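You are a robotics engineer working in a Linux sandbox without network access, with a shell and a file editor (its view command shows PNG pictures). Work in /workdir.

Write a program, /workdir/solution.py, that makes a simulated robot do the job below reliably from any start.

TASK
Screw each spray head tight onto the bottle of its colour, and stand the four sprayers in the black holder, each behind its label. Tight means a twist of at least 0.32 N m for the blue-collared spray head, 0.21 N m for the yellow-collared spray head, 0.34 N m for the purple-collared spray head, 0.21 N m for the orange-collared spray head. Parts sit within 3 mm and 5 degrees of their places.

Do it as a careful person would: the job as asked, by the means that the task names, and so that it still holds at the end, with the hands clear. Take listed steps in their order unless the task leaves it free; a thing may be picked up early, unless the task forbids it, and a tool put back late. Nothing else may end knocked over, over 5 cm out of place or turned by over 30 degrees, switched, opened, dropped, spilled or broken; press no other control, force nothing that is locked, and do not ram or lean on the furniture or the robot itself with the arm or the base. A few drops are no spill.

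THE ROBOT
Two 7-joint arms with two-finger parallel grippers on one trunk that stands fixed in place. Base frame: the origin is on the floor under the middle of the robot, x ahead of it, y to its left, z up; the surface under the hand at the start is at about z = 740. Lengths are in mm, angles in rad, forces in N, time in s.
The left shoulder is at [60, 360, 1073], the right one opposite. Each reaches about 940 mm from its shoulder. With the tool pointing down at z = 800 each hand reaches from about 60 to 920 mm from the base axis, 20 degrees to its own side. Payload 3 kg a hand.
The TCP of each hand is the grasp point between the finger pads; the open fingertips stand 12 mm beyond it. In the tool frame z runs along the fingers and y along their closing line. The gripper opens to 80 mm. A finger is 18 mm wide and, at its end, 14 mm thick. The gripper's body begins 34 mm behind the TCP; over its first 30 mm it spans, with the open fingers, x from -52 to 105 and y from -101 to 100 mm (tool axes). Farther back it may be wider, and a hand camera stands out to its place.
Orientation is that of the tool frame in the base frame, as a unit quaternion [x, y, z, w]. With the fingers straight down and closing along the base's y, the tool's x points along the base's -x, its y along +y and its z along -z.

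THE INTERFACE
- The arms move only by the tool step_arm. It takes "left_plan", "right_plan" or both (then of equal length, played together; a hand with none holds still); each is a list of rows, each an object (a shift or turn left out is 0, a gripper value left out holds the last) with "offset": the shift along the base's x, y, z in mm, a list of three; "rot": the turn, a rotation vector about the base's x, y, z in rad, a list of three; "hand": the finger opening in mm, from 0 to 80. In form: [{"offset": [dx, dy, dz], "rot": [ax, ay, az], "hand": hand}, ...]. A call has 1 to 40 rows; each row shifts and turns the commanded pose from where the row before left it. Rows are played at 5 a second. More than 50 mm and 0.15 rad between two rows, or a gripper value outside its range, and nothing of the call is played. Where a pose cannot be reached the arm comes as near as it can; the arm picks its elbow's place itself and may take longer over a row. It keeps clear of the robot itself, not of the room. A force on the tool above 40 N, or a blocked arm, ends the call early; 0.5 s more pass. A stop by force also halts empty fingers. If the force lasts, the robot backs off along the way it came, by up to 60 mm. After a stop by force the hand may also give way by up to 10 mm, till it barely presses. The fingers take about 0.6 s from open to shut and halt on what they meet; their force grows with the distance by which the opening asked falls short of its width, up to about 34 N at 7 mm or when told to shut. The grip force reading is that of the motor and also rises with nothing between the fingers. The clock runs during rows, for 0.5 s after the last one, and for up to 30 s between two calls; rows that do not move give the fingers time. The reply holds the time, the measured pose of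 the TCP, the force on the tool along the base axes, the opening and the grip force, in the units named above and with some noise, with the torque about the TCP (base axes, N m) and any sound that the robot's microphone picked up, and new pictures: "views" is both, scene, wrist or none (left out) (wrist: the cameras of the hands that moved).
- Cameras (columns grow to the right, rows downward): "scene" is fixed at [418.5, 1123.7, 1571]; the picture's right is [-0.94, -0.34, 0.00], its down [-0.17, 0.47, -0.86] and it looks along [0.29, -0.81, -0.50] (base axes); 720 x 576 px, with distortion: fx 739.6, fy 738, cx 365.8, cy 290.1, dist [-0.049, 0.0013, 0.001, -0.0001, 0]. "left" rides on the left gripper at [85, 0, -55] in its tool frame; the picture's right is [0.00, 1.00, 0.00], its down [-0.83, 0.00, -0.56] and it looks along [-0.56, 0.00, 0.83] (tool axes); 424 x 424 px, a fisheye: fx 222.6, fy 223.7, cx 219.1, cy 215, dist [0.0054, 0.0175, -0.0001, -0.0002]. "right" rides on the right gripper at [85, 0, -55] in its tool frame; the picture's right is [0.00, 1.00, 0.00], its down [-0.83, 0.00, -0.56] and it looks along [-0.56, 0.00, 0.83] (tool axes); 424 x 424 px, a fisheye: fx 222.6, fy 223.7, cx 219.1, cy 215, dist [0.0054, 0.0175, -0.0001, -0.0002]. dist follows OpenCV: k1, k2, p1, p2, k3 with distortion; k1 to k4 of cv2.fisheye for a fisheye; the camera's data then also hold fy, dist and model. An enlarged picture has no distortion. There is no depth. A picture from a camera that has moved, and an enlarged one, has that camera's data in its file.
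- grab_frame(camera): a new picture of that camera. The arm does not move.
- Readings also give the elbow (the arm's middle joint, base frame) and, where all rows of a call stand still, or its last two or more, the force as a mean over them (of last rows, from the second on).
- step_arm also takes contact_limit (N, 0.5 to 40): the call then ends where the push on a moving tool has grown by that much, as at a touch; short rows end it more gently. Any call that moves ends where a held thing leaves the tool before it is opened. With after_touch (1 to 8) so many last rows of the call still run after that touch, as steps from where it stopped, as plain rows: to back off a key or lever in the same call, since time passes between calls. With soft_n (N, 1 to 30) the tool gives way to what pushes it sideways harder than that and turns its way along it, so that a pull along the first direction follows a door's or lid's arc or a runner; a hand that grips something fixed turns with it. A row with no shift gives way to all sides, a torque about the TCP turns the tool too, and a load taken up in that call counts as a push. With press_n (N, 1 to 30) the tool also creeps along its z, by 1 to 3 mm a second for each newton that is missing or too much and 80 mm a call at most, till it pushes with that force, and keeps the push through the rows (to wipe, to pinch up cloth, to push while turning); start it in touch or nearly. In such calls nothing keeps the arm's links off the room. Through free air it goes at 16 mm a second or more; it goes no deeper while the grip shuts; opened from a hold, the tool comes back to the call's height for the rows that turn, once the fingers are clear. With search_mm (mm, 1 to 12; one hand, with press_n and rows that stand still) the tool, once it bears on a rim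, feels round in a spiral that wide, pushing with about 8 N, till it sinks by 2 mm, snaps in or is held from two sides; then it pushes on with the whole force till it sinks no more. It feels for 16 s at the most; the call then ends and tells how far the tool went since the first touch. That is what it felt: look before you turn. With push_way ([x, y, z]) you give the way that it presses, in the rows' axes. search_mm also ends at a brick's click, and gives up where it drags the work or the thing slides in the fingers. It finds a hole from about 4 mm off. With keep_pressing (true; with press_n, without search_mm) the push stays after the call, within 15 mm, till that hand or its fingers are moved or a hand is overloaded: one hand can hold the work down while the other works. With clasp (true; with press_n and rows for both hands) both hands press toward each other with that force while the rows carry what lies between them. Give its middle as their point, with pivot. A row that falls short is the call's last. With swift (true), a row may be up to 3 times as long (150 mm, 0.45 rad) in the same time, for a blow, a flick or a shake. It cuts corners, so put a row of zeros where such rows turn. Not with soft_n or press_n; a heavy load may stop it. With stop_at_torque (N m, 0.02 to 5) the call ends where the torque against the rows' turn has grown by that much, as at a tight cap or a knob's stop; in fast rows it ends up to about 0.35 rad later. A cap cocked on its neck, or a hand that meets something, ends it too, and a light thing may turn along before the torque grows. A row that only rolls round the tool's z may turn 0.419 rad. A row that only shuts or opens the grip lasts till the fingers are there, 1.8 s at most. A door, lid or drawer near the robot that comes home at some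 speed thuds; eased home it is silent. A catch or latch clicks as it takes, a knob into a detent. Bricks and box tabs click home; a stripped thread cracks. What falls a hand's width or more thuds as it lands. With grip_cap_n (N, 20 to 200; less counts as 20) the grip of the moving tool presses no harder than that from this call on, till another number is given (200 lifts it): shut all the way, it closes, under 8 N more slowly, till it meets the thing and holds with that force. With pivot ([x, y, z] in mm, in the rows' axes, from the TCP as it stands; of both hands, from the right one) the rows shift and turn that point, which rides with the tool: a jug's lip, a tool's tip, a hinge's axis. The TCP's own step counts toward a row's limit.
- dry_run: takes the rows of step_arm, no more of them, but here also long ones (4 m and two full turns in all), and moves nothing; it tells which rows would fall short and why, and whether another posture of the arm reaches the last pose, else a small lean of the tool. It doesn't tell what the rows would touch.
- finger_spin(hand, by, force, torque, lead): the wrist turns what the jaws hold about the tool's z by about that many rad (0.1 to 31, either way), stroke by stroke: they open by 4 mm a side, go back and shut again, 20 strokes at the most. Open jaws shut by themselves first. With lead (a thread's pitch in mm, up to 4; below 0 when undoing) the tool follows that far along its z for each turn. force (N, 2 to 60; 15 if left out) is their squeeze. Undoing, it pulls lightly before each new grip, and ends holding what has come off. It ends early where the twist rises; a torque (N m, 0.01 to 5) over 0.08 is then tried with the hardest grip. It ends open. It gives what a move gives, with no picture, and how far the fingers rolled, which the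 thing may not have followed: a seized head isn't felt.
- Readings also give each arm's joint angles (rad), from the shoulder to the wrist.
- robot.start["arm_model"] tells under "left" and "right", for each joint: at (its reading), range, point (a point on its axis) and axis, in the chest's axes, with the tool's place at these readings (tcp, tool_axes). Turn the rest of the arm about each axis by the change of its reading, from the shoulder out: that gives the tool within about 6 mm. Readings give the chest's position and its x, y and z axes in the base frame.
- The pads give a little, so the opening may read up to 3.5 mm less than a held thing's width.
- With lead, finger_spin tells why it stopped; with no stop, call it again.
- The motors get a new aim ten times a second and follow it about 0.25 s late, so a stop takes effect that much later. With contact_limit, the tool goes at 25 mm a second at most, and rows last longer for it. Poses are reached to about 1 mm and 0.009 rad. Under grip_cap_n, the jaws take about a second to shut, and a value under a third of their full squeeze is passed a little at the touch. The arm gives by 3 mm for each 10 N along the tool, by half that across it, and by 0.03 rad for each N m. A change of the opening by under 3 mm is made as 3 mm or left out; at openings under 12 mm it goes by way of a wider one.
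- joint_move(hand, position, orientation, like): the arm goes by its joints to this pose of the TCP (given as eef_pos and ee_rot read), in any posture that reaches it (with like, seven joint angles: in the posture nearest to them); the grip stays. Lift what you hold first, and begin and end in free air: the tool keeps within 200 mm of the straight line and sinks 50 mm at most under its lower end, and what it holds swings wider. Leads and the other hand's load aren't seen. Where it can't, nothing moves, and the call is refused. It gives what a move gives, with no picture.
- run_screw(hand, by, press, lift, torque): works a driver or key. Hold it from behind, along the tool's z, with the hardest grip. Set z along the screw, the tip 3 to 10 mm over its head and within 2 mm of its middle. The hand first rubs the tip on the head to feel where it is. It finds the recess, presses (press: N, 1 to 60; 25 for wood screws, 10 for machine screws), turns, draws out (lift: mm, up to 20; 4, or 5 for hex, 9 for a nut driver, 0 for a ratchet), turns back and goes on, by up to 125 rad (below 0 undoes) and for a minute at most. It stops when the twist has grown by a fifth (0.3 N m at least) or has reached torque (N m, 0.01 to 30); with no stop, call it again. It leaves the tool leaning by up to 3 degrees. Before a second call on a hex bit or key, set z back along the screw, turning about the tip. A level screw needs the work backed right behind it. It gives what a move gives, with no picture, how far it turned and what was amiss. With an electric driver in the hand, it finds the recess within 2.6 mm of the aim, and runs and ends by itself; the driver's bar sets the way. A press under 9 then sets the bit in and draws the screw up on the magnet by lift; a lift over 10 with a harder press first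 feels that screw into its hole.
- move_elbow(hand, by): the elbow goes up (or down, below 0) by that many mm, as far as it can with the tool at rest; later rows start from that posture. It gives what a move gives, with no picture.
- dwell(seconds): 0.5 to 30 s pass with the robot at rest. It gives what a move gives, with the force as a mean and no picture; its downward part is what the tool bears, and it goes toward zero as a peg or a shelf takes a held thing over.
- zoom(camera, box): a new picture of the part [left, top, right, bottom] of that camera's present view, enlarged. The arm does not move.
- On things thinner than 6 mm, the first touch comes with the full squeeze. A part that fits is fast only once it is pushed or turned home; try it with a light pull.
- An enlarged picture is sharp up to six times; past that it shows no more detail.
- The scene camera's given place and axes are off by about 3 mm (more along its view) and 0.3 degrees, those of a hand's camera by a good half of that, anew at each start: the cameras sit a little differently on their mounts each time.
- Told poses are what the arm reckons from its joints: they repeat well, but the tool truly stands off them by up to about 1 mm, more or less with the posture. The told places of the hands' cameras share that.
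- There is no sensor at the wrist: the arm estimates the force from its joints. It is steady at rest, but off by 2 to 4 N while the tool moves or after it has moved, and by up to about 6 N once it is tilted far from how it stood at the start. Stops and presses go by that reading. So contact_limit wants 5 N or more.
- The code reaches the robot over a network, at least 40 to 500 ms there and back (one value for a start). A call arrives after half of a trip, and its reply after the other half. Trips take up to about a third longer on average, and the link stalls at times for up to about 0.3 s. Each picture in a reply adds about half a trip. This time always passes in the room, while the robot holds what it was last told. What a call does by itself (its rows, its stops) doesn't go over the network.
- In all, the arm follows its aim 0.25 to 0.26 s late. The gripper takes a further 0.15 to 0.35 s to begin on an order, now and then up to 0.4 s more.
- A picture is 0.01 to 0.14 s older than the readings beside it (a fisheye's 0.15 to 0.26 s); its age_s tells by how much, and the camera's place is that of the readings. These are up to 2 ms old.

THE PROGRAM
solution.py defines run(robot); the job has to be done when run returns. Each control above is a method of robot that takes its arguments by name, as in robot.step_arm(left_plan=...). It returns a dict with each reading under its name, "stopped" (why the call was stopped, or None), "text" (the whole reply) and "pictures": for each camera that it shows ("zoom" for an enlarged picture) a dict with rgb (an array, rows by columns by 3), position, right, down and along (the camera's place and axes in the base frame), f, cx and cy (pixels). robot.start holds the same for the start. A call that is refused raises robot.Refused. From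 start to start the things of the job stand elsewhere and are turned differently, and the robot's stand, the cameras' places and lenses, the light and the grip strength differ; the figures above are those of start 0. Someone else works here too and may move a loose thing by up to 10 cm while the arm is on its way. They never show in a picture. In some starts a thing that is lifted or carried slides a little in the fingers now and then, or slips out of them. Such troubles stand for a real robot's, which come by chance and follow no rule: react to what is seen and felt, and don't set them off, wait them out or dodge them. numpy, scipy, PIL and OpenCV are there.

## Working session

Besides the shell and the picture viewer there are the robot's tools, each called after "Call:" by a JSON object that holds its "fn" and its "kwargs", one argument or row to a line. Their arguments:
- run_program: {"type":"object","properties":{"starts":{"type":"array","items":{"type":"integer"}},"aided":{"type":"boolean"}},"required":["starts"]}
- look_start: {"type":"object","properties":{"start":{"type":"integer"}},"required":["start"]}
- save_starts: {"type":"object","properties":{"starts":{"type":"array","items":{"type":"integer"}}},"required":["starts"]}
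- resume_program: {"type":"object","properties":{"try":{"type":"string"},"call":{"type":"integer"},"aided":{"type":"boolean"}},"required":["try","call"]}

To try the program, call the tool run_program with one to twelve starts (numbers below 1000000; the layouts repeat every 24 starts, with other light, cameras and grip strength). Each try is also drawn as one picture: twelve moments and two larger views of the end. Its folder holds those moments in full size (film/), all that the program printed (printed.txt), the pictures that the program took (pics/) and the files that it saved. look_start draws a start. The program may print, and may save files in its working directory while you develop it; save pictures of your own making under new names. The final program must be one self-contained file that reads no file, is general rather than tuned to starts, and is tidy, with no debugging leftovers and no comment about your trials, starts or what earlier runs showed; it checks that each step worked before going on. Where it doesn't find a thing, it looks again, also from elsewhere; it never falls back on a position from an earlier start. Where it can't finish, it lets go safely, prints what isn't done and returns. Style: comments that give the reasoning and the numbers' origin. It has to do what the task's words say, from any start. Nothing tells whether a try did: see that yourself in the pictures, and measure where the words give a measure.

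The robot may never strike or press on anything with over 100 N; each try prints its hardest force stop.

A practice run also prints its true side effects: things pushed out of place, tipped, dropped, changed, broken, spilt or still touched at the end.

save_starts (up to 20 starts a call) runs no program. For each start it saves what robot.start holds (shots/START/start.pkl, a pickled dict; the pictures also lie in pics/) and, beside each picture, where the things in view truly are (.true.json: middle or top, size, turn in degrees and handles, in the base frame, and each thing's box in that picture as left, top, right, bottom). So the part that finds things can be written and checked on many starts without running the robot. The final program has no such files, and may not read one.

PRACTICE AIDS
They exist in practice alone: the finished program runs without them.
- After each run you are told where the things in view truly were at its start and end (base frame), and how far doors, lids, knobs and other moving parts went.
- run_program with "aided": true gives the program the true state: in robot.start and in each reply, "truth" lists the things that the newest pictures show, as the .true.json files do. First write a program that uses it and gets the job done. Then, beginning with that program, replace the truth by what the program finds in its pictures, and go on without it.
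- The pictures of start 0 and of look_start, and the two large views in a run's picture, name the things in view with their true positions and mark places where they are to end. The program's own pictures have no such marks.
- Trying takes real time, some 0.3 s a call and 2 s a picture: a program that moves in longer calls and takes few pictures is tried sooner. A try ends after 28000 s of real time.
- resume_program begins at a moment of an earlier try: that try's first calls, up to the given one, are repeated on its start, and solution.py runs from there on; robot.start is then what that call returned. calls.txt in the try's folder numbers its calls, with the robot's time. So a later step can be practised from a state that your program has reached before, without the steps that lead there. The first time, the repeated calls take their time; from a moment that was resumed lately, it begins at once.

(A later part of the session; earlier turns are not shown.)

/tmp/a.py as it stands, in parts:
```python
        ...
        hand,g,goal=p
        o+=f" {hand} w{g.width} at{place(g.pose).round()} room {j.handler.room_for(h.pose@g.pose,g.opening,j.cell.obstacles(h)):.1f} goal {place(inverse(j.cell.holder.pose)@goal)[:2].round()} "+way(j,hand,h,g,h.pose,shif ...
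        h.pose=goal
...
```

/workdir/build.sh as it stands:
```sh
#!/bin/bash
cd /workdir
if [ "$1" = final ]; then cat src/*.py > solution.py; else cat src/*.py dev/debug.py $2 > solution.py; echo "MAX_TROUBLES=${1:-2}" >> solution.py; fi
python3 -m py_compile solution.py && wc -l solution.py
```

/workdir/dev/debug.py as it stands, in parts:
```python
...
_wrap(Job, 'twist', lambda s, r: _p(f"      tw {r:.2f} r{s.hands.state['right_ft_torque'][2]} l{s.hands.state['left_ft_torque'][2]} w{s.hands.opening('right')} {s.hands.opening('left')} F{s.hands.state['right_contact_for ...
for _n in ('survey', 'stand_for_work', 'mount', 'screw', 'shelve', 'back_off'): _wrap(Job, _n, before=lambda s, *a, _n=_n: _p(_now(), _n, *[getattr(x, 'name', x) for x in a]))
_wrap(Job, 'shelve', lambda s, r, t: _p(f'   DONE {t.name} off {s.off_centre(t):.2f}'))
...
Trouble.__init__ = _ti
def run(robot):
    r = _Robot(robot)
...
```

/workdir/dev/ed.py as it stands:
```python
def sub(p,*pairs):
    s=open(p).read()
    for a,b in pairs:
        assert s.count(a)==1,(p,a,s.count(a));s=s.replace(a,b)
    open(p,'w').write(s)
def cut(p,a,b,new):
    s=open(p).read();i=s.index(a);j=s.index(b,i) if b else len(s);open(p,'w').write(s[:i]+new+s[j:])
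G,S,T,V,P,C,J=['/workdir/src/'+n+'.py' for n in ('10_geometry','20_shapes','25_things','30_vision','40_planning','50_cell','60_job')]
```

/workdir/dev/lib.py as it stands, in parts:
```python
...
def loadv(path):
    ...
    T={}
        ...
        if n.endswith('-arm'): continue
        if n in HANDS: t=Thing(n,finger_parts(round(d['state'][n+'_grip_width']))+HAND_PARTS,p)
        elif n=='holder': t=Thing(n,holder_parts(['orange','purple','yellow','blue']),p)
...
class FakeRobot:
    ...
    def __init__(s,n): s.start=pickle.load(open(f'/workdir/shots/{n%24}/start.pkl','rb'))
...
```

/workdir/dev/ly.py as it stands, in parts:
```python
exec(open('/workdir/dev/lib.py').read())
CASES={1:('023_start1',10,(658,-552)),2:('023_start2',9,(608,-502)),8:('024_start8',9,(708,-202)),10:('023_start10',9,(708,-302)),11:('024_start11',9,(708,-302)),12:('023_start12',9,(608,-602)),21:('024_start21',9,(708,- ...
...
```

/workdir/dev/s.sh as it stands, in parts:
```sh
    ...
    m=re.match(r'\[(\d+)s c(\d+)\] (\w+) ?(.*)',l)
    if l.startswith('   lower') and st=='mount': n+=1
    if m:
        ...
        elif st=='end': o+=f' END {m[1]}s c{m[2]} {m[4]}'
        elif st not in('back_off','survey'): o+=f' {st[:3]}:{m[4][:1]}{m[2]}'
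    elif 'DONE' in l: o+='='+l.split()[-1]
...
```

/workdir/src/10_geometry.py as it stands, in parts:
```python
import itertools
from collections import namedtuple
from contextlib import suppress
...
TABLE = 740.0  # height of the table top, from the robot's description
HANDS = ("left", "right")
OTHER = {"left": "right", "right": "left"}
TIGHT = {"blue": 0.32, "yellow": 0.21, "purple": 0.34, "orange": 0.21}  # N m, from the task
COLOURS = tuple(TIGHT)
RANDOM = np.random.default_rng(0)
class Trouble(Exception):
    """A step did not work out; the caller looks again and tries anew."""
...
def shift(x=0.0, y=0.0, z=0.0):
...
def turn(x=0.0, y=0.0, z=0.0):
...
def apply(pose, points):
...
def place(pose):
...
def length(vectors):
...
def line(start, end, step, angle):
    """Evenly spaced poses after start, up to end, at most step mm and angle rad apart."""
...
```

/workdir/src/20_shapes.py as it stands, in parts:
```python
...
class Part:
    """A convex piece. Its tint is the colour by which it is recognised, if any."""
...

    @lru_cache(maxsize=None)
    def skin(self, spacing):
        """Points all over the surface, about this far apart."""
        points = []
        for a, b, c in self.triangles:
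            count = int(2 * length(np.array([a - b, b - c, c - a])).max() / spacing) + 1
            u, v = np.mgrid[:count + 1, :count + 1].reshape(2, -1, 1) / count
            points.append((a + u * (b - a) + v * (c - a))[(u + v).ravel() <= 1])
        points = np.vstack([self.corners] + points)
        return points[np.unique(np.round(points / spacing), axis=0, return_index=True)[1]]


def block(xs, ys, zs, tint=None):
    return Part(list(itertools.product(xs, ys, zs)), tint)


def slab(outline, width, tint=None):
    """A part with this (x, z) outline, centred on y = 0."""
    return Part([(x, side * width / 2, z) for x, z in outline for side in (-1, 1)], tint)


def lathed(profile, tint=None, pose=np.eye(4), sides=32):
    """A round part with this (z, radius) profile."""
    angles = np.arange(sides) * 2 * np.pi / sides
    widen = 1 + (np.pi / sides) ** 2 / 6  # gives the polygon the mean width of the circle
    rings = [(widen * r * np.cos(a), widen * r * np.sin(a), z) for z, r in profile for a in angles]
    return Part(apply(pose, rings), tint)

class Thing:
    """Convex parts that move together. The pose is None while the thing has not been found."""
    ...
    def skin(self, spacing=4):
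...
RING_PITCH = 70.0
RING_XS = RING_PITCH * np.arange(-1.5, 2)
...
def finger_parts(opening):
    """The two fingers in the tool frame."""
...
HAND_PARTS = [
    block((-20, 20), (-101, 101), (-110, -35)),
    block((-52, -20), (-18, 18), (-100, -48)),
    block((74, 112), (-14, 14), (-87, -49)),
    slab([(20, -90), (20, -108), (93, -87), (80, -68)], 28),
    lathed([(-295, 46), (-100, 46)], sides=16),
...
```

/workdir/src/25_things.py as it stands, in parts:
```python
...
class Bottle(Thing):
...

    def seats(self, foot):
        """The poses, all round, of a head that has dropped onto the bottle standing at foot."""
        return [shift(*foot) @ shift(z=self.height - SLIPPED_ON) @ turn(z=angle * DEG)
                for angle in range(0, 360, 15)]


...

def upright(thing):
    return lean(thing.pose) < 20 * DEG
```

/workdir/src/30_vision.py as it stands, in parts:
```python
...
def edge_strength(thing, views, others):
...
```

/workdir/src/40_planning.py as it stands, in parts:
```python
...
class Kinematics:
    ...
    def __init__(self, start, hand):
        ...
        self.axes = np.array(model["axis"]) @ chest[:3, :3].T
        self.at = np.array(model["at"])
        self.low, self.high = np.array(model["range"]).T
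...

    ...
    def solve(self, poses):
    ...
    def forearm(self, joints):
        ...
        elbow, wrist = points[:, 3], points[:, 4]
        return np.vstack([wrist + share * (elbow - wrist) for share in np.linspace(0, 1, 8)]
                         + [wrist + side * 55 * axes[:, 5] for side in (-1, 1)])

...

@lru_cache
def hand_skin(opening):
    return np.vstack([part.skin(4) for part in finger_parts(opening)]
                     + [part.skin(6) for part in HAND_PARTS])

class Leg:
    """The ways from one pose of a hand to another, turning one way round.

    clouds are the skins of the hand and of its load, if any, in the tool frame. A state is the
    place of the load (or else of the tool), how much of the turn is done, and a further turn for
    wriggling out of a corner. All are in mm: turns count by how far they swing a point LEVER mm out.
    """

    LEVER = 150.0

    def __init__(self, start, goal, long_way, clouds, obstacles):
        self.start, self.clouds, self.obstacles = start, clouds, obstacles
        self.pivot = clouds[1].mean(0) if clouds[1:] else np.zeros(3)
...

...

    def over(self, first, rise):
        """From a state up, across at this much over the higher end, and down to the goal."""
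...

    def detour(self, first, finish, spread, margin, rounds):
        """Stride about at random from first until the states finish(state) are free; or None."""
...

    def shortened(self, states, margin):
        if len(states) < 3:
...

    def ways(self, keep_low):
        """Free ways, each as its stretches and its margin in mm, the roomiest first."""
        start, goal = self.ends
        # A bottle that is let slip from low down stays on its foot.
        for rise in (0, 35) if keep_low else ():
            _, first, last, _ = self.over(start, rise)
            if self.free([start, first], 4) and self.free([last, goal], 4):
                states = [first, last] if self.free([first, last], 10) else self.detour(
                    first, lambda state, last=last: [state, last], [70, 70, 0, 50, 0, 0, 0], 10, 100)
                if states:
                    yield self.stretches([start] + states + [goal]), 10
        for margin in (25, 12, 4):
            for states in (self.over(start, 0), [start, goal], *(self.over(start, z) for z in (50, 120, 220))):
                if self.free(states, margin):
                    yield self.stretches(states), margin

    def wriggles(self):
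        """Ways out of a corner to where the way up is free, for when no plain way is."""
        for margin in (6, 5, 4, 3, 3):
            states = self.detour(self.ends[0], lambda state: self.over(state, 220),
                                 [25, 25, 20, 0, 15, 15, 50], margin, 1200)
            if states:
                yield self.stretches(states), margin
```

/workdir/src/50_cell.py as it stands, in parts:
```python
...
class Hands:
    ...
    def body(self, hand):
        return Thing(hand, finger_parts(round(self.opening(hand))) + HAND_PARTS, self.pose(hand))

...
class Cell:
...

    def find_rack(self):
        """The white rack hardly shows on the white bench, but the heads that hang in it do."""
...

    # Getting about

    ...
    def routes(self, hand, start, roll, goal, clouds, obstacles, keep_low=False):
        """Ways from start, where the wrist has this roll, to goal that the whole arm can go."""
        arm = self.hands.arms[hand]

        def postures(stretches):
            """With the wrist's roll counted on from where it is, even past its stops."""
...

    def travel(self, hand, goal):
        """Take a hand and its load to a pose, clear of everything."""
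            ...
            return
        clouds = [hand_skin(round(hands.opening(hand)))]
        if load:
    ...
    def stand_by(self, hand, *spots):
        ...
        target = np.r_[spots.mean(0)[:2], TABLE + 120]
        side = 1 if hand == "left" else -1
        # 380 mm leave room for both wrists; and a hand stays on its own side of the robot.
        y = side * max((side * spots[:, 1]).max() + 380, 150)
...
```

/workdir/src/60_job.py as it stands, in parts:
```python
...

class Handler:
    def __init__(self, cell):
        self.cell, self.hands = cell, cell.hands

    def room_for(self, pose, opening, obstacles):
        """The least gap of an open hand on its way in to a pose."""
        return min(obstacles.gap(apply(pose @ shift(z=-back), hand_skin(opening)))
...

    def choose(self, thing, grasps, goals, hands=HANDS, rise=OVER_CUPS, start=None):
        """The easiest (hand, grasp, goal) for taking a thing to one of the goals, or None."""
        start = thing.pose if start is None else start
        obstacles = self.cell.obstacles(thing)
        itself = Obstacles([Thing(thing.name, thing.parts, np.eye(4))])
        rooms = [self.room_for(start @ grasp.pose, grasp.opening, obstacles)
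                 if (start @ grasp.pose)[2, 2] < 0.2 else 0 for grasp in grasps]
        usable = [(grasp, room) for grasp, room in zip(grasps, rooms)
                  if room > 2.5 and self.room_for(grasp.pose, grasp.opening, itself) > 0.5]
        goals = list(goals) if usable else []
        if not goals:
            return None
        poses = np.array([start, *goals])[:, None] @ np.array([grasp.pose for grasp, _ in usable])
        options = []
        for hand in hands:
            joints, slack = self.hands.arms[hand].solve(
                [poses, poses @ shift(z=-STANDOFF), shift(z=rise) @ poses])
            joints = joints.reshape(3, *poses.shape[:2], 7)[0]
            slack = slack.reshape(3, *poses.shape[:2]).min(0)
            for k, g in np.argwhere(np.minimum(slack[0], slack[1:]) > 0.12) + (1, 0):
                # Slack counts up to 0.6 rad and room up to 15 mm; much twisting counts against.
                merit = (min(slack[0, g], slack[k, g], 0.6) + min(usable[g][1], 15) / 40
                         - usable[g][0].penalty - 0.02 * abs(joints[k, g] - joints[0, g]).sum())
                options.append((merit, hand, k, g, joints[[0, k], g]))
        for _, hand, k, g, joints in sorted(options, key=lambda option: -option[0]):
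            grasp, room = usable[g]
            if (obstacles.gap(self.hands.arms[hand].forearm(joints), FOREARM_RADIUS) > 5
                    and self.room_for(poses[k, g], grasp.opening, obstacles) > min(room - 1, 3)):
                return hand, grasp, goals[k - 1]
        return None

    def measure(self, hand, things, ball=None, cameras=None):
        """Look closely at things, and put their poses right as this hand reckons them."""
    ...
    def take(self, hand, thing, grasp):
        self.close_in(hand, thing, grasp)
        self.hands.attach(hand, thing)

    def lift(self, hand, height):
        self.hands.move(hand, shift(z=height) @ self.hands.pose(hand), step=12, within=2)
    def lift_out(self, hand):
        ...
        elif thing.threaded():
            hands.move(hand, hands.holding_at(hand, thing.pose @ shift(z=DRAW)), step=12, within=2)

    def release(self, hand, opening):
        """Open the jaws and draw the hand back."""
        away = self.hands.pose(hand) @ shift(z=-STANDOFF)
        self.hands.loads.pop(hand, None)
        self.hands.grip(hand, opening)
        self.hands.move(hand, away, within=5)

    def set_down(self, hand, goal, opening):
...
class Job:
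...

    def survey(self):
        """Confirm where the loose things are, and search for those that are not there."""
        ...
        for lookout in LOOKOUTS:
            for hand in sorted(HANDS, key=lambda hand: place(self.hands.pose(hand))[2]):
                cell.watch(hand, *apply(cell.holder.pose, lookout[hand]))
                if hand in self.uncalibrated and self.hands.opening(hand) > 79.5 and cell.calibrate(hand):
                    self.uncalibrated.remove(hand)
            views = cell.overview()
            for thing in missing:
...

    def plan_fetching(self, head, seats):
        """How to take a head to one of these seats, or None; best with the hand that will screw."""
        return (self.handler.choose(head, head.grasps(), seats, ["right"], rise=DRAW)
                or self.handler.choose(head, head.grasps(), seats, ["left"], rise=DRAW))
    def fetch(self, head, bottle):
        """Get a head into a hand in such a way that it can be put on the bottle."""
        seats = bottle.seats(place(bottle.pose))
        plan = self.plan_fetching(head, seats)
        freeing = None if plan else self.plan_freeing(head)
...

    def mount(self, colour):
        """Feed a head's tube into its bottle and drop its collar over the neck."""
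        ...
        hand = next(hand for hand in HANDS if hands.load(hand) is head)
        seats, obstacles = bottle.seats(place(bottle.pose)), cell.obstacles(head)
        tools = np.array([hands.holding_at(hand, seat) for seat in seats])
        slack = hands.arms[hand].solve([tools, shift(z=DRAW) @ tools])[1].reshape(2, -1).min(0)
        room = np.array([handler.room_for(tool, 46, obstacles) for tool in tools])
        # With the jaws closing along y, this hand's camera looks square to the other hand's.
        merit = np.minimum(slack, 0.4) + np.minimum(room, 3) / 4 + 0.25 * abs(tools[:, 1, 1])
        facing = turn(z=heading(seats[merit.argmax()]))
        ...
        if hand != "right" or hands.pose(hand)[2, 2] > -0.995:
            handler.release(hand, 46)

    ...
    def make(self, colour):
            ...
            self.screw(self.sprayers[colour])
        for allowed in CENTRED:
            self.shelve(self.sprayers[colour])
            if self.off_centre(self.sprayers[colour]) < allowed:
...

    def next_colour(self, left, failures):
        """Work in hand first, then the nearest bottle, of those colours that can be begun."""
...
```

View /workdir/pics/m.jpg

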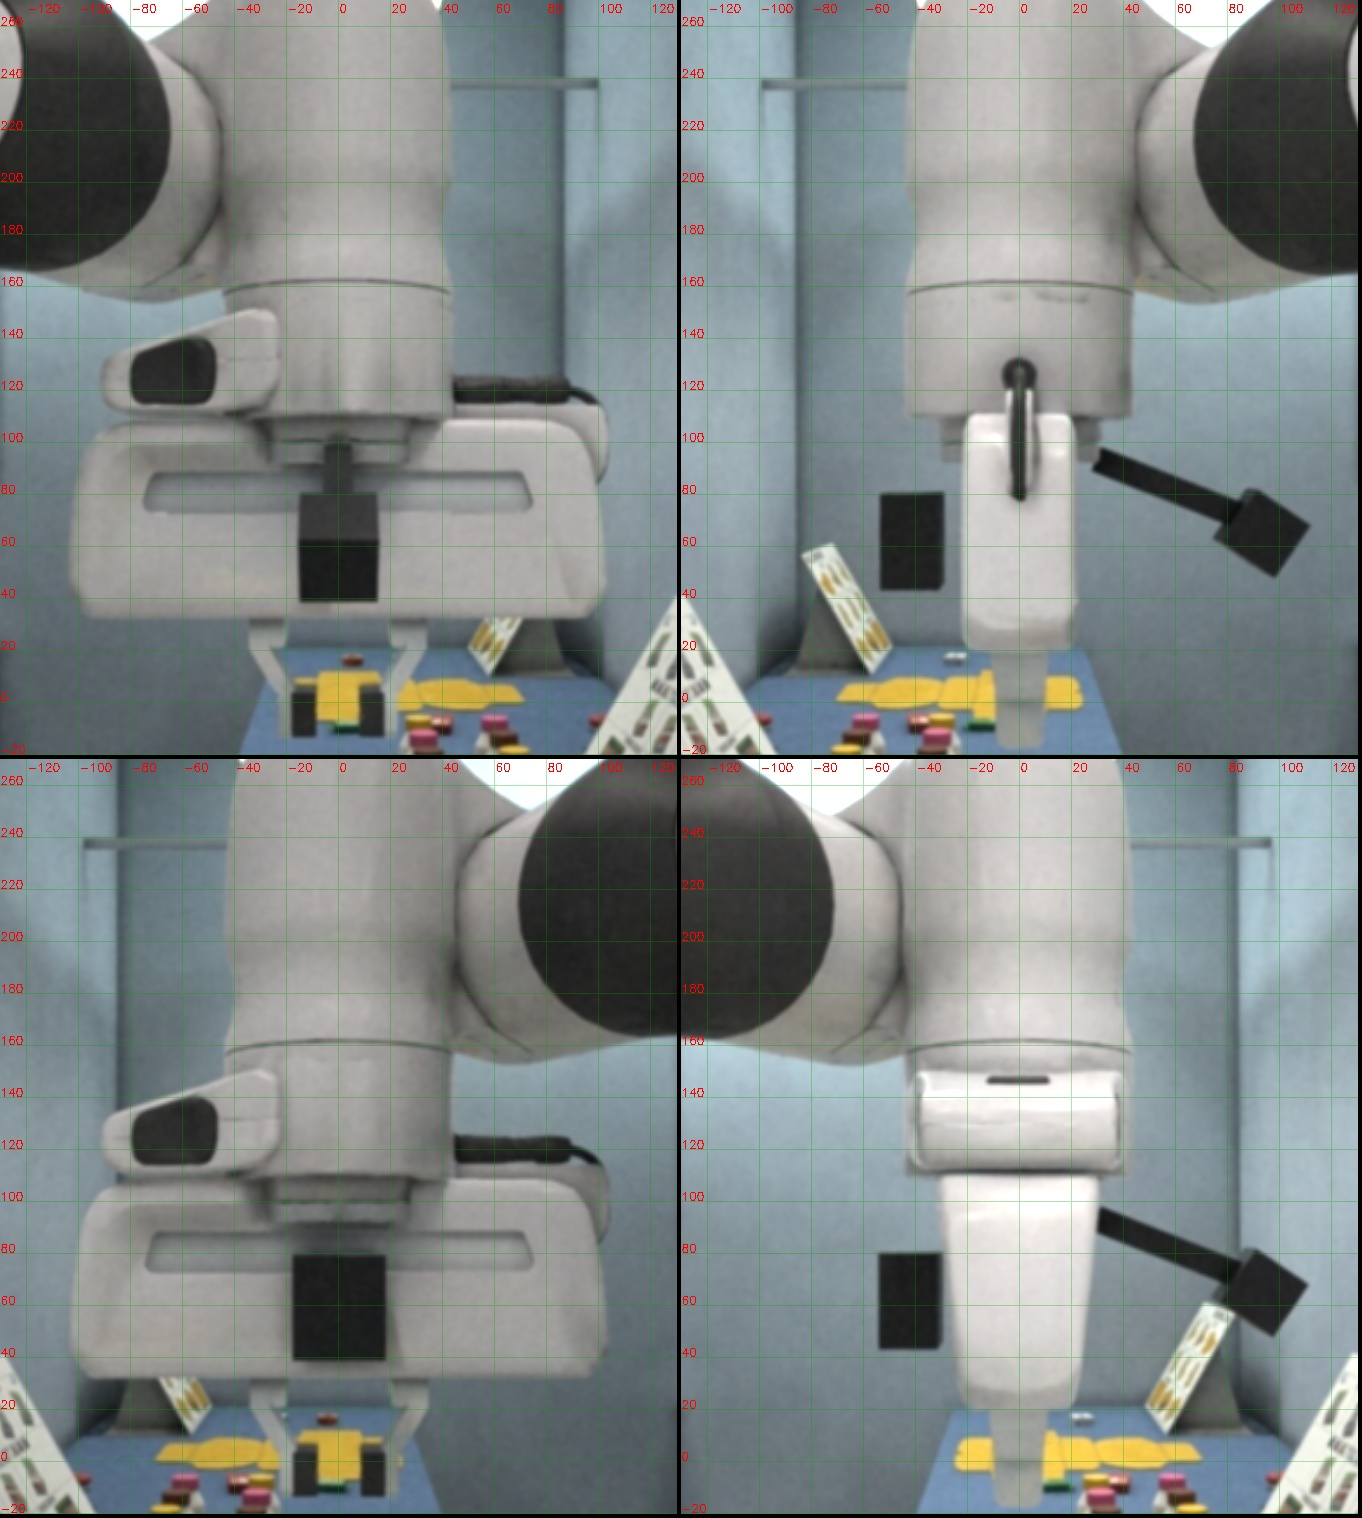

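```bash
cd /workdir && python3 - <<'E'
exec(open('dev/ed.py').read())
cut(S,"@lru_cache\ndef finger_parts(",None,'''@lru_cache(maxsize=None)
def hand_parts(hand, opening):
    """A hand in its tool frame; the two are mirror images of each other."""
    def wedge(*corners):
        return Part([(side * x, OUTWARD[hand] * y, z) for x, y, z in corners for side in (-1, 1)])

    parts = [
        wedge((18, -102, -34), (18, 102, -34), (18, -102, -108), (24, 98, -100), (24, 88, -108)),  # palm
        block((-53, -18), (-17, 17), (-81, -44)),  # box on its back
        slab([(74, -62), (98, -47), (113, -68), (90, -83)], 27),  # camera
        slab([(28, -87), (30, -99), (86, -78), (80, -68)], 12),  # its stalk
        lathed([(-295, 44), (-108, 44), (-91, 32)], sides=16),  # wrist
        wedge((34, 25, -108), (34, 25, -152), (33, 91, -110), (33, 91, -135)),  # bump on it
        wedge((7, -40, -108), (7, -40, -126), (7, -104, -108), (7, -98, -126)),  # plug
    ]
    for side in (-1, 1):
        face = opening / 2
        parts.append(block((-9, 9), (side * face, side * (face + 14)), (-7, 12)))
        parts.append(wedge(*[(10.5, side * (face + y), z)
                             for y, z in ((3, -7), (14, -5), (26, -20), (26, -35), (10, -35))]))
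    return parts


# The black pads of the open fingers, on which the hand's camera is calibrated.
PAD_PARTS = [Part([(side_x * x, side_y * y, z) for side_x in (-1, 1) for y in (40.2, 49.2)
                   for x, z in ((9.2, -5), (9.2, 9.2), (6.7, 11.7))], "black") for side_y in (-1, 1)]
''')
sub(G,('''OTHER = {"left": "right", "right": "left"}\n''','''OTHER = {"left": "right", "right": "left"}\nOUTWARD = {"left": 1, "right": -1}  # along y\n'''))
sub(P,('''@lru_cache
def hand_skin(opening):
    return np.vstack([part.skin(4) for part in finger_parts(opening)]
                     + [part.skin(6) for part in HAND_PARTS])''','''@lru_cache(maxsize=None)
def hand_skin(hand, opening):
    return Thing(hand, hand_parts(hand, opening)).skin(5)'''),
('''        return np.vstack([wrist + share * (elbow - wrist) for share in np.linspace(0, 1, 8)]
                         + [wrist + side * 55 * axes[:, 5] for side in (-1, 1)])''','''        # The forearm curves round the hinge on the side of the other arm, 130 mm out from its line.
        bulge = -75 * self.outward * axes[:, 5]
        return np.vstack([wrist + share * (elbow - wrist) + side * (1 - share) * bulge
                          for share in np.linspace(0, 1, 8) for side in (0, 0.5, 1)])'''),
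('''        self.at = np.array(model["at"])''','''        self.at, self.outward = np.array(model["at"]), OUTWARD[hand]'''),
('''    def __init__(self, start, goal, long_way, clouds, obstacles):
        self.start, self.clouds, self.obstacles = start, clouds, obstacles''','''    def __init__(self, arm, roll, start, goal, long_way, clouds, obstacles):
        self.arm, self.roll, self.start, self.clouds, self.obstacles = arm, roll, start, clouds, obstacles'''),
('''    """The ways from one pose of a hand to another, turning one way round.

    clouds are the skins of the hand and of its load, if any, in the tool frame. A state is the
    place of the load (or else of the tool), how much of the turn is done, and a further turn for
    wriggling out of a corner. All are in mm: turns count by how far they swing a point LEVER mm out.
''','''    """The ways from one pose of a hand to another, turning one way round.

    roll is the last joint's angle at the start; clouds are the skins of the hand and of its load,
    if any, in the tool frame. A state is the place of the load (or else of the tool), how much of
    the turn is done, and a further turn for wriggling out of a corner. All are in mm: turns count
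    by how far they swing a point LEVER mm out.
'''),
('''    def over(self, first, rise):''','''    def overrun(self, joints):
        """How far the wrist, rolling on from where it is, is past its stops in each of these postures."""
        rolls = np.unwrap([self.roll, *joints[:, 6]])[1:]
        return np.maximum(self.arm.low[6] - rolls, rolls - self.arm.high[6]).clip(0)

    def postures(self, states):
        return self.arm.solve(sum(self.stretches(states), [self.start]))

    def turnable(self):
        return self.overrun(self.postures(self.ends)[0])[-1] < 0.2

    def workable(self, states):
        """Whether the arm can go through the states, with its forearm clear."""
        joints, slack = self.postures(states)
        overrun = self.overrun(joints)
        return (slack[1:].min() > -1 and overrun.max() < overrun[0] + 0.1
                and self.obstacles.gap(self.arm.forearm(joints[1:]), FOREARM_RADIUS) > 0)

    def over(self, first, rise):'''))
cut(P,"    def detour(self, first","    def shortened(",'''    def detour(self, opening, finishes, spread, margin, rounds):
        """Go on from the opening states in random strides until one of finishes(state) is free.

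        Returns all states of that way, or None.
        """
        paths, visits, cells = [opening], [0], set()
        for _ in range(rounds):
            # Each cell is entered once, and the least tried goes next: that drives the search outward.
            index = np.argmin(visits + 3 * RANDOM.random(len(visits)))
            visits[index] += 1
            stride = spread * RANDOM.normal(size=7) * (RANDOM.random(7) < 0.6)
            path = paths[index] + [self.advance(paths[index][-1], paths[index][-1] + stride, margin)]
            cell = tuple(np.round(path[-1] / [10, 10, 10, 80, 40, 40, 50]))
            if cell in cells or path[-1] is path[-2] or not self.workable(path):
                continue
            cells.add(cell)
            paths.append(path)
            visits.append(0)
            for finish in finishes(path[-1]):
                if self.free(finish, margin) and self.workable(path + finish):
                    short = opening[:-1] + self.shortened(path[len(opening) - 1:], margin)
                    return (short if self.workable(short + finish) else path) + finish
        return None

''')
cut(P,"    def ways(self, keep_low):",None,'''    def ways(self, keep_low):
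        """Free ways, each as its stretches and its margin in mm, the roomiest first."""
        start, goal = self.ends
        # A bottle that is let slip from low down stays on its foot.
        for rise in (0, 35) if keep_low else ():
            states = _, first, last, _ = self.over(start, rise)
            if self.free([start, first], 4) and self.free([last, goal], 4):
                if not (self.free([first, last], 10) and self.workable(states)):
                    states = self.detour([start, first], lambda state, last=last: [[state, last]],
                                         [70, 70, 0, 50, 0, 0, 0], 10, 100)
                if states:
                    yield self.stretches(states + [goal]), 10
        for margin in (25, 12, 4):
            for states in (self.over(start, 0), [start, goal], *self.high_ways(start)):
                if self.free(states, margin) and self.workable(states):
                    yield self.stretches(states), margin

    def high_ways(self, first):
        return [self.over(first, rise) for rise in (50, 120, 220)]

    def wriggle(self, margin):
        """A way out of a corner, if one is found; for when no plain way is free."""
        states = self.detour([self.ends[0]], self.high_ways, [25, 25, 20, 25, 15, 15, 50], margin, 600)
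        if states:
            yield self.stretches(states), margin
''')
cut(C,"        arm = self.hands.arms[hand]\n\n        def postures","    def travel(",'''        legs = [Leg(self.hands.arms[hand], roll, start, goal, long_way, clouds, obstacles)
                for long_way in (False, True)]
        legs = [leg for leg in legs if leg.turnable()]
        return itertools.chain(*[leg.ways(keep_low) for leg in legs],
                               *[leg.wriggle(margin) for margin in (6, 4, 3) for leg in legs])

''')
sub(C,("finger_parts(round(self.opening(hand))) + HAND_PARTS","hand_parts(hand, round(self.opening(hand)))"),("hand_skin(round(hands.opening(hand)))","hand_skin(hand, round(hands.opening(hand)))"),
('''        side = 1 if hand == "left" else -1
''','''        side = OUTWARD[hand]
'''))
cut(J,"    def room_for(self, pose","    def measure(",'''    def choose(self, thing, grasps, goals, hands=HANDS, rise=OVER_CUPS, start=None):
        """The easiest (hand, grasp, goal) for taking a thing to one of the goals, or None."""
        start = thing.pose if start is None else start
        obstacles = self.cell.obstacles(thing)
        itself = Obstacles([Thing(thing.name, thing.parts, np.eye(4))])
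        grasps = [grasp for grasp in grasps if (start @ grasp.pose)[2, 2] < 0.2]
        options = []
        for hand in hands:
            rooms = [room_for(hand, start @ grasp.pose, grasp.opening, obstacles) for grasp in grasps]
            usable = [(grasp, room) for grasp, room in zip(grasps, rooms)
                      if room > 2.5 and room_for(hand, grasp.pose, grasp.opening, itself) > 0.5]
            goals = list(goals) if usable else goals
            if not usable or not goals:
                continue
            poses = np.array([start, *goals])[:, None] @ np.array([grasp.pose for grasp, _ in usable])
            joints, slack = self.hands.arms[hand].solve(
                [poses, poses @ shift(z=-STANDOFF), shift(z=rise) @ poses])
            joints = joints.reshape(3, *poses.shape[:2], 7)[0]
            slack = slack.reshape(3, *poses.shape[:2]).min(0)
            for k, g in np.argwhere(np.minimum(slack[0], slack[1:]) > 0.12) + (1, 0):
                grasp, room = usable[g]
                # Slack counts up to 0.6 rad and room up to 15 mm; much twisting counts against.
                merit = (min(slack[0, g], slack[k, g], 0.6) + 0.25 * np.log(min(room, 15))
                         - grasp.penalty - 0.02 * abs(joints[k, g] - joints[0, g]).sum())
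                options.append((merit, hand, grasp, room, goals[k - 1], joints[[0, k], g]))
        for _, hand, grasp, room, goal, joints in sorted(options, key=lambda option: -option[0]):
            if (obstacles.gap(self.hands.arms[hand].forearm(joints), FOREARM_RADIUS) > 3
                    and room_for(hand, goal @ grasp.pose, grasp.opening, obstacles) > min(room / 2, 8)):
                return hand, grasp, goal
        return None

''')
sub(J,("handler.room_for(tool, 46, obstacles)","room_for(hand, tool, 42, obstacles)"),
('''class Handler:
''','''def room_for(hand, pose, opening, obstacles):
    """The least gap of an open hand on its way in to a pose."""
    room = AMPLE
    for back in (0, 15, 35, STANDOFF):
        room = min(room, obstacles.gap(apply(pose @ shift(z=-back), hand_skin(hand, opening))))
        if room < 0:
            break
    return room


class Handler:
'''))
sub('dev/lib.py',("finger_parts(round(d['state'][n+'_grip_width']))+HAND_PARTS","hand_parts(n,round(d['state'][n+'_grip_width']))"))
s=open('/tmp/a.py').read().replace("j.handler.room_for(h.pose","room_for(hand,h.pose");open('/tmp/a.py','w').write(s)
E
time (python3 /tmp/a.py 1 2 8 10 > /tmp/o1 2>&1 & python3 /tmp/a.py 11 12 21 > /tmp/o2 2>&1; wait; cat /tmp/o1 /tmp/o2)
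```

```text
1 start work [-235.  -60.] 7s
1 y work [-175.   90.] Traceback (most recent call last):
  File "/tmp/a.py", line 18, in <module>
    o+=f" {hand} w{g.width} at{place(g.pose).round()} room {room_for(hand,h.pose@g.pose,g.opening,j.cell.obstacles(h)):.1f} goal {place(inverse(j.cell.holder.pose)@goal)[:2].round()} "+way(j,hand,h,g,h.pose,shift(z=HOVER)@goal)
                                                                                                                                                                                         ~~~^^^^^^^^^^^^^^^^^^^^^^^^^^^^^^^^^^^^^^^
  File "/tmp/a.py", line 4, in way
    cl=[hand_skin(round(g.width)),apply(inverse(g.pose),h.skin())]
        ~~~~~~~~~^^^^^^^^^^^^^^^^
TypeError: hand_skin() missing 1 required positional argument: 'opening'
11 start work [-175.   60.] Traceback (most recent call last):
  File "/tmp/a.py", line 18, in <module>
    o+=f" {hand} w{g.width} at{place(g.pose).round()} room {room_for(hand,h.pose@g.pose,g.opening,j.cell.obstacles(h)):.1f} goal {place(inverse(j.cell.holder.pose)@goal)[:2].round()} "+way(j,hand,h,g,h.pose,shift(z=HOVER)@goal)
                                                                                                                                                                                         ~~~^^^^^^^^^^^^^^^^^^^^^^^^^^^^^^^^^^^^^^^
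  File "/tmp/a.py", line 4, in way
    cl=[hand_skin(round(g.width)),apply(inverse(g.pose),h.skin())]
        ~~~~~~~~~^^^^^^^^^^^^^^^^
TypeError: hand_skin() missing 1 required positional argument: 'opening'
real	0m15.304s
user	0m28.754s
sys	0m0.112s
```

```bash
cd /workdir && sed -i 's/hand_skin(round(g.width))/hand_skin(hand,round(g.width))/' /tmp/a.py && cp /tmp/a.py dev/lya.py && time (timeout 550 python3 /tmp/a.py 1 2 8 10 > /tmp/o1 2>&1 & timeout 550 python3 /tmp/a.py 11 12 21 > /tmp/o2 2>&1; wait; cat /tmp/o1 /tmp/o2)
```

```text
1 start work [-235.  -60.] 7s
1 y work [-175.   90.] 9s right w3.5 at[   4.   -4. -105.] room 17.5 goal [-175. -120.] way (3, 12) 0s | right z[ 0.26  0.97 -0.  ] way (2, 25) 0s
2 start work [-235. -120.] 2s
2 y work [-235.   60.] 2s
2 yp work [-235.   60.] 2s
2 bare work [-243.  237.] 4s right w58 at[-13.  -8.  28.] room 7.0 goal [-175.  -90.] way (3, 4) 0s work [-235.  210.] | right z[-0.5   0.87 -0.  ] way (2, 25) 0s
8 start work [-235. -150.] 4s
8 y work [-235.    0.] 5s
8 yp work [-235.    0.] 5s
8 bare work [-175.   60.] 10s right w5.5 at[54. -4. -1.] room 3.8 goal [-175.  -90.] way (4, 6) 3s work [-235.  120.] | right z[ 1. -0. -0.] way (2, 12) 0s
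10 start work [-179.   71.] 5s left w60 at[15. -8. 29.] room 7.5 goal [-175. -120.] way (3, 12) 0s | right z[0.25 0.95 0.17] way (2, 25) 0s
11 start work [-175.   60.] 13s right w3.5 at[   4.   -4. -105.] room 19.1 goal [-175. -120.] way (3, 25) 0s | right z[ 0.95 -0.25  0.17] way (2, 25) 0s
12 start work [-235.  -90.] 5s
12 y work [-175.   60.] 8s right w5.5 at[53. -4. -1.] room 6.0 goal [-175. -120.] way (7, 4) 56s | right z[-0.47  0.81 -0.34] way (2, 25) 0s
21 start work [-175.  120.] 6s right w3.5 at[   4.   -4. -105.] room 16.3 goal [-175. -120.] way (5, 6) 4s | right z[ 0.95 -0.25  0.17] way (2, 25) 0s
real	1m34.497s
user	2m44.519s
sys	0m0.144s
```

```bash
cd /workdir && python3 - <<'E'
exec(open('dev/ed.py').read())
sub(J,('''        self.cell, self.hands = cell, cell.hands

''','''        self.cell, self.hands = cell, cell.hands
        self.origins = {}  # for each hand, the pose from which it took its load

'''),
('''        self.close_in(hand, thing, grasp)
        self.hands.attach(hand, thing)
''','''        self.close_in(hand, thing, grasp)
        self.hands.attach(hand, thing)
        self.origins[hand] = thing.pose
'''),
('''            hands.move(hand, hands.holding_at(hand, thing.pose @ shift(z=DRAW)), step=12, within=2)
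''','''            hands.move(hand, hands.holding_at(hand, thing.pose @ shift(z=DRAW)), step=12, within=2)
        else:
            self.measure(hand, [thing], cameras=[hand])
'''),
('''        """Open the jaws and draw the hand back."""
        away = self.hands.pose(hand) @ shift(z=-STANDOFF)
        self.hands.loads.pop(hand, None)
        self.hands.grip(hand, opening)
        self.hands.move(hand, away, within=5)
''','''        """Open the jaws and draw the hand back, as far as the rack and the holder allow."""
        tool, fixtures, back = self.hands.pose(hand), self.cell.obstacles(*self.cell.loose), 0
        while back < STANDOFF and fixtures.gap(apply(tool @ shift(z=-back - 10), hand_skin(hand, opening))) > 0:
            back += 10
        self.hands.loads.pop(hand, None)
        self.hands.grip(hand, opening)
        self.hands.move(hand, tool @ shift(z=-back), within=5)

    def let_go(self, hand):
        """Free a hand. Its load is left on what is just under it, or else where it came from."""
        hands, thing = self.hands, self.hands.load(hand)
        if thing and clearance(thing) > 20:
            rise = DRAW if place(self.origins[hand])[2] > TABLE + 100 else HOVER
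            self.cell.travel(hand, hands.holding_at(hand, shift(z=rise) @ self.origins[hand]))
        if thing and clearance(thing) > 1.5:
            hands.lower(hand, clearance(thing) + 2)
        self.release(hand, min(80, round(hands.opening(hand)) + 10))
'''),
('''        slack = hands.arms[hand].solve([tools, shift(z=DRAW) @ tools])[1].reshape(2, -1).min(0)
        room = np.array([room_for(hand, tool, 42, obstacles) for tool in tools])
''','''        arm = hands.arms[hand]
        joints, slack = arm.solve([tools, shift(z=DRAW) @ tools])
        room = np.array([min(room_for(hand, tool, 42, obstacles), obstacles.gap(arm.forearm(posture), FOREARM_RADIUS))
                         for tool, posture in zip(tools, joints)])
        slack = slack.reshape(2, -1).min(0)
'''),
("np.minimum(room, 3) / 4 +","np.minimum(room, 3) / 4 + np.minimum(room, 12) / 50 +"),
("handler.release(hand, 46)","handler.release(hand, 42)"),
('''        for allowed in CENTRED:
''','''        self.clear_corner(self.cell.cup(colour))
        for allowed in CENTRED:
'''),
('''    def mount(self, colour):''','''    def clear_corner(self, cup):
        """Fetch out any cornered head that a sprayer in this cup would wall in."""
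        for head in self.lying_heads():
            if (length(place(head.pose) - place(cup)) < 185
                    and not self.handler.choose(head, head.grasps(), [head.pose])):
                plan = self.plan_freeing(head)
                if plan:
                    self.handler.transfer(head, *plan)

    def mount(self, colour):'''))
cut(J,"    def next_colour(self","def run(robot)",'''    def things_of(self, colour):
        return [self.sprayers[colour]] if colour in self.sprayers else [self.bottles[colour], self.heads[colour]]

    def can_begin(self, colour):
        """Whether a bottle can be stood at a place for work, and its head then be got at."""
        head, bottle = self.heads[colour], self.bottles[colour]
        if colour in self.sprayers or head in map(self.hands.load, HANDS):
            return True
        plan, pose = self.plan_standing(bottle), bottle.pose
        if plan is None:
            return False
        bottle.pose = plan[2] if plan else pose
        possible = self.plan_fetching(head, bottle) or self.plan_freeing(head)
        bottle.pose = pose
        return bool(possible)

    def next_colour(self, left, failures):
        """Work in hand goes first, then lying heads, cups far from those, and near bottles."""
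        def rank(colour):
            head = self.heads[colour]
            return (head not in map(self.hands.load, HANDS), failures[colour] // 3,
                    colour not in self.sprayers, head not in self.lying_heads(),
                    self.crowding(place(self.cell.cup(colour))) > 215,
                    length(place(self.things_of(colour)[0].pose) - self.free_spots()[0]))

        found = [colour for colour in left if all(thing.pose is not None for thing in self.things_of(colour))]
        return next(filter(self.can_begin, sorted(found, key=rank)), None)

    def back_off(self, for_good=False):
        """After a mishap: free the hands without dropping anything. An upright head is kept for later."""
        for hand in HANDS[::-1]:
            load = self.hands.load(hand)
            if isinstance(load, Head) and upright(load):
                self.handler.lift(hand, max(0, TABLE + 285 - place(load.pose)[2]))
                if not for_good:
                    continue
            if load or place(self.hands.pose(hand))[2] < TABLE + 220:
                self.handler.let_go(hand)

    def run(self):
        left, failures = list(COLOURS), Counter()
        while failures.total() < 16:
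            colour = None
            try:
                self.back_off()
                self.survey()
                left = [colour for colour in COLOURS
                        if colour in left or self.off_centre(self.sprayers[colour]) > 8]
                if not left:
                    return
                colour = self.next_colour(left, failures)
                if not colour:
                    raise Trouble("none of the remaining things is found and within reach")
                self.make(colour)
                left.remove(colour)
            except (Trouble, self.cell.robot.Refused) as trouble:
                print(f"Looking again: {trouble}")
                failures[colour] += 1
                if failures[None] > 4:
                    break
        with suppress(Trouble, self.cell.robot.Refused):
            self.back_off(for_good=True)
            self.look_out(LOOKOUTS[0])
        for colour in left:
            print(f"Not done: the {colour} sprayer")


''')
sub(J,('''    def plan_fetching(self, head, seats):
        """How to take a head to one of these seats, or None; best with the hand that will screw."""
''','''    def plan_fetching(self, head, bottle):
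        """How to take a head to a seat on the bottle, or None; best with the hand that will screw."""
        seats = bottle.seats()
'''),
('''        seats = bottle.seats(place(bottle.pose))
        plan = self.plan_fetching(head, seats)''','''        plan = self.plan_fetching(head, bottle)'''),
("            plan = self.plan_fetching(head, seats)","            plan = self.plan_fetching(head, bottle)"),
("bottle.seats(place(bottle.pose)), cell","bottle.seats(), cell"),
('''            for hand in sorted(HANDS, key=lambda hand: place(self.hands.pose(hand))[2]):
                cell.watch(hand, *apply(cell.holder.pose, lookout[hand]))
                if hand in self.uncalibrated and self.hands.opening(hand) > 79.5 and cell.calibrate(hand):
                    self.uncalibrated.remove(hand)
''','''            self.look_out(lookout)
'''),
('''    def survey(self):''','''    def look_out(self, lookout):
        """Take both cameras up to their places, the lower one first."""
        for hand in sorted(HANDS, key=lambda hand: place(self.hands.pose(hand))[2]):
            self.cell.watch(hand, *apply(self.cell.holder.pose, lookout[hand]))
            if hand in self.uncalibrated and self.hands.opening(hand) > 79.5 and self.cell.calibrate(hand):
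                self.uncalibrated.remove(hand)

    def survey(self):'''))
sub(T,('''    def seats(self, foot):
        """The poses, all round, of a head that has dropped onto the bottle standing at foot."""
        return [shift(*foot) @ shift(''','''    def seats(self):
        """The poses, all round, of a head that has dropped onto the standing bottle."""
        return [shift(*place(self.pose)) @ shift('''),
('''def upright(thing):''','''def clearance(thing):
    """The height of a thing's lowest point over the table."""
    return apply(thing.pose, thing.skin())[:, 2].min() - TABLE


def upright(thing):'''))
sub(G,('import namedtuple','import Counter, namedtuple'))
cut(C,"    def find_rack(self):","    # Getting about",'''    def rack_poses(self, heads):
        """The poses of the rack in which these heads hang in its rings."""
        spots = np.array(sorted((place(head.pose) for head in heads), key=lambda spot: spot[0]))
        along = spots[-1] - spots[0] if len(spots) > 1 else self.holder.pose[:3, 0]
        rings = np.round(length(spots - spots[0]) / RING_PITCH)
        middle = shift(*spots.mean(0)[:2], TABLE) @ turn(z=np.arctan2(along[1], along[0]))
        return [middle @ shift(-RING_XS[0] - RING_PITCH * (first + rings.mean()))
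                for first in range(max(1, len(RING_XS) - int(rings[-1])))]

    def find_rack(self):
        """The white rack hardly shows on the white bench, but the heads that hang in it do."""
        heads = [thing for thing in self.known() if isinstance(thing, Head) and upright(thing)]
        if not heads:
            return
        options = self.rack_poses(heads)
        views = self.close_ups((*HANDS, "scene"), place(np.mean(options, 0)) + (0, 0, 90), 180)
        # With an end ring empty, the edges tell which end that is.
        best = np.argmax([edge_strength(Thing("rack", self.rack.parts, pose), views, self.in_sight())
                          for pose in options])
        self.rack.pose = options[best]
        # Once the rings are known to hide half of each collar, the heads come out better.
        self.match(heads, views)
        self.rack.pose = min(self.rack_poses(heads), key=lambda pose: length(place(pose - options[best])))

''')
s=open('dev/lya.py').read().replace("b.seats(place(b.pose))","b");open('dev/lya.py','w').write(s)
E
sed -i "s/for _n in ('survey', 'stand_for_work'/for _n in ('survey', 'fetch', 'stand_for_work'/" dev/debug.py; sed -i "s/st not in('back_off','survey')/st not in('back_off','survey','fetch')/; s/st=='mount'/st in('mount','fetch')/g" dev/s.sh; ./build.sh 3
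```

```text
2012 solution.py
```

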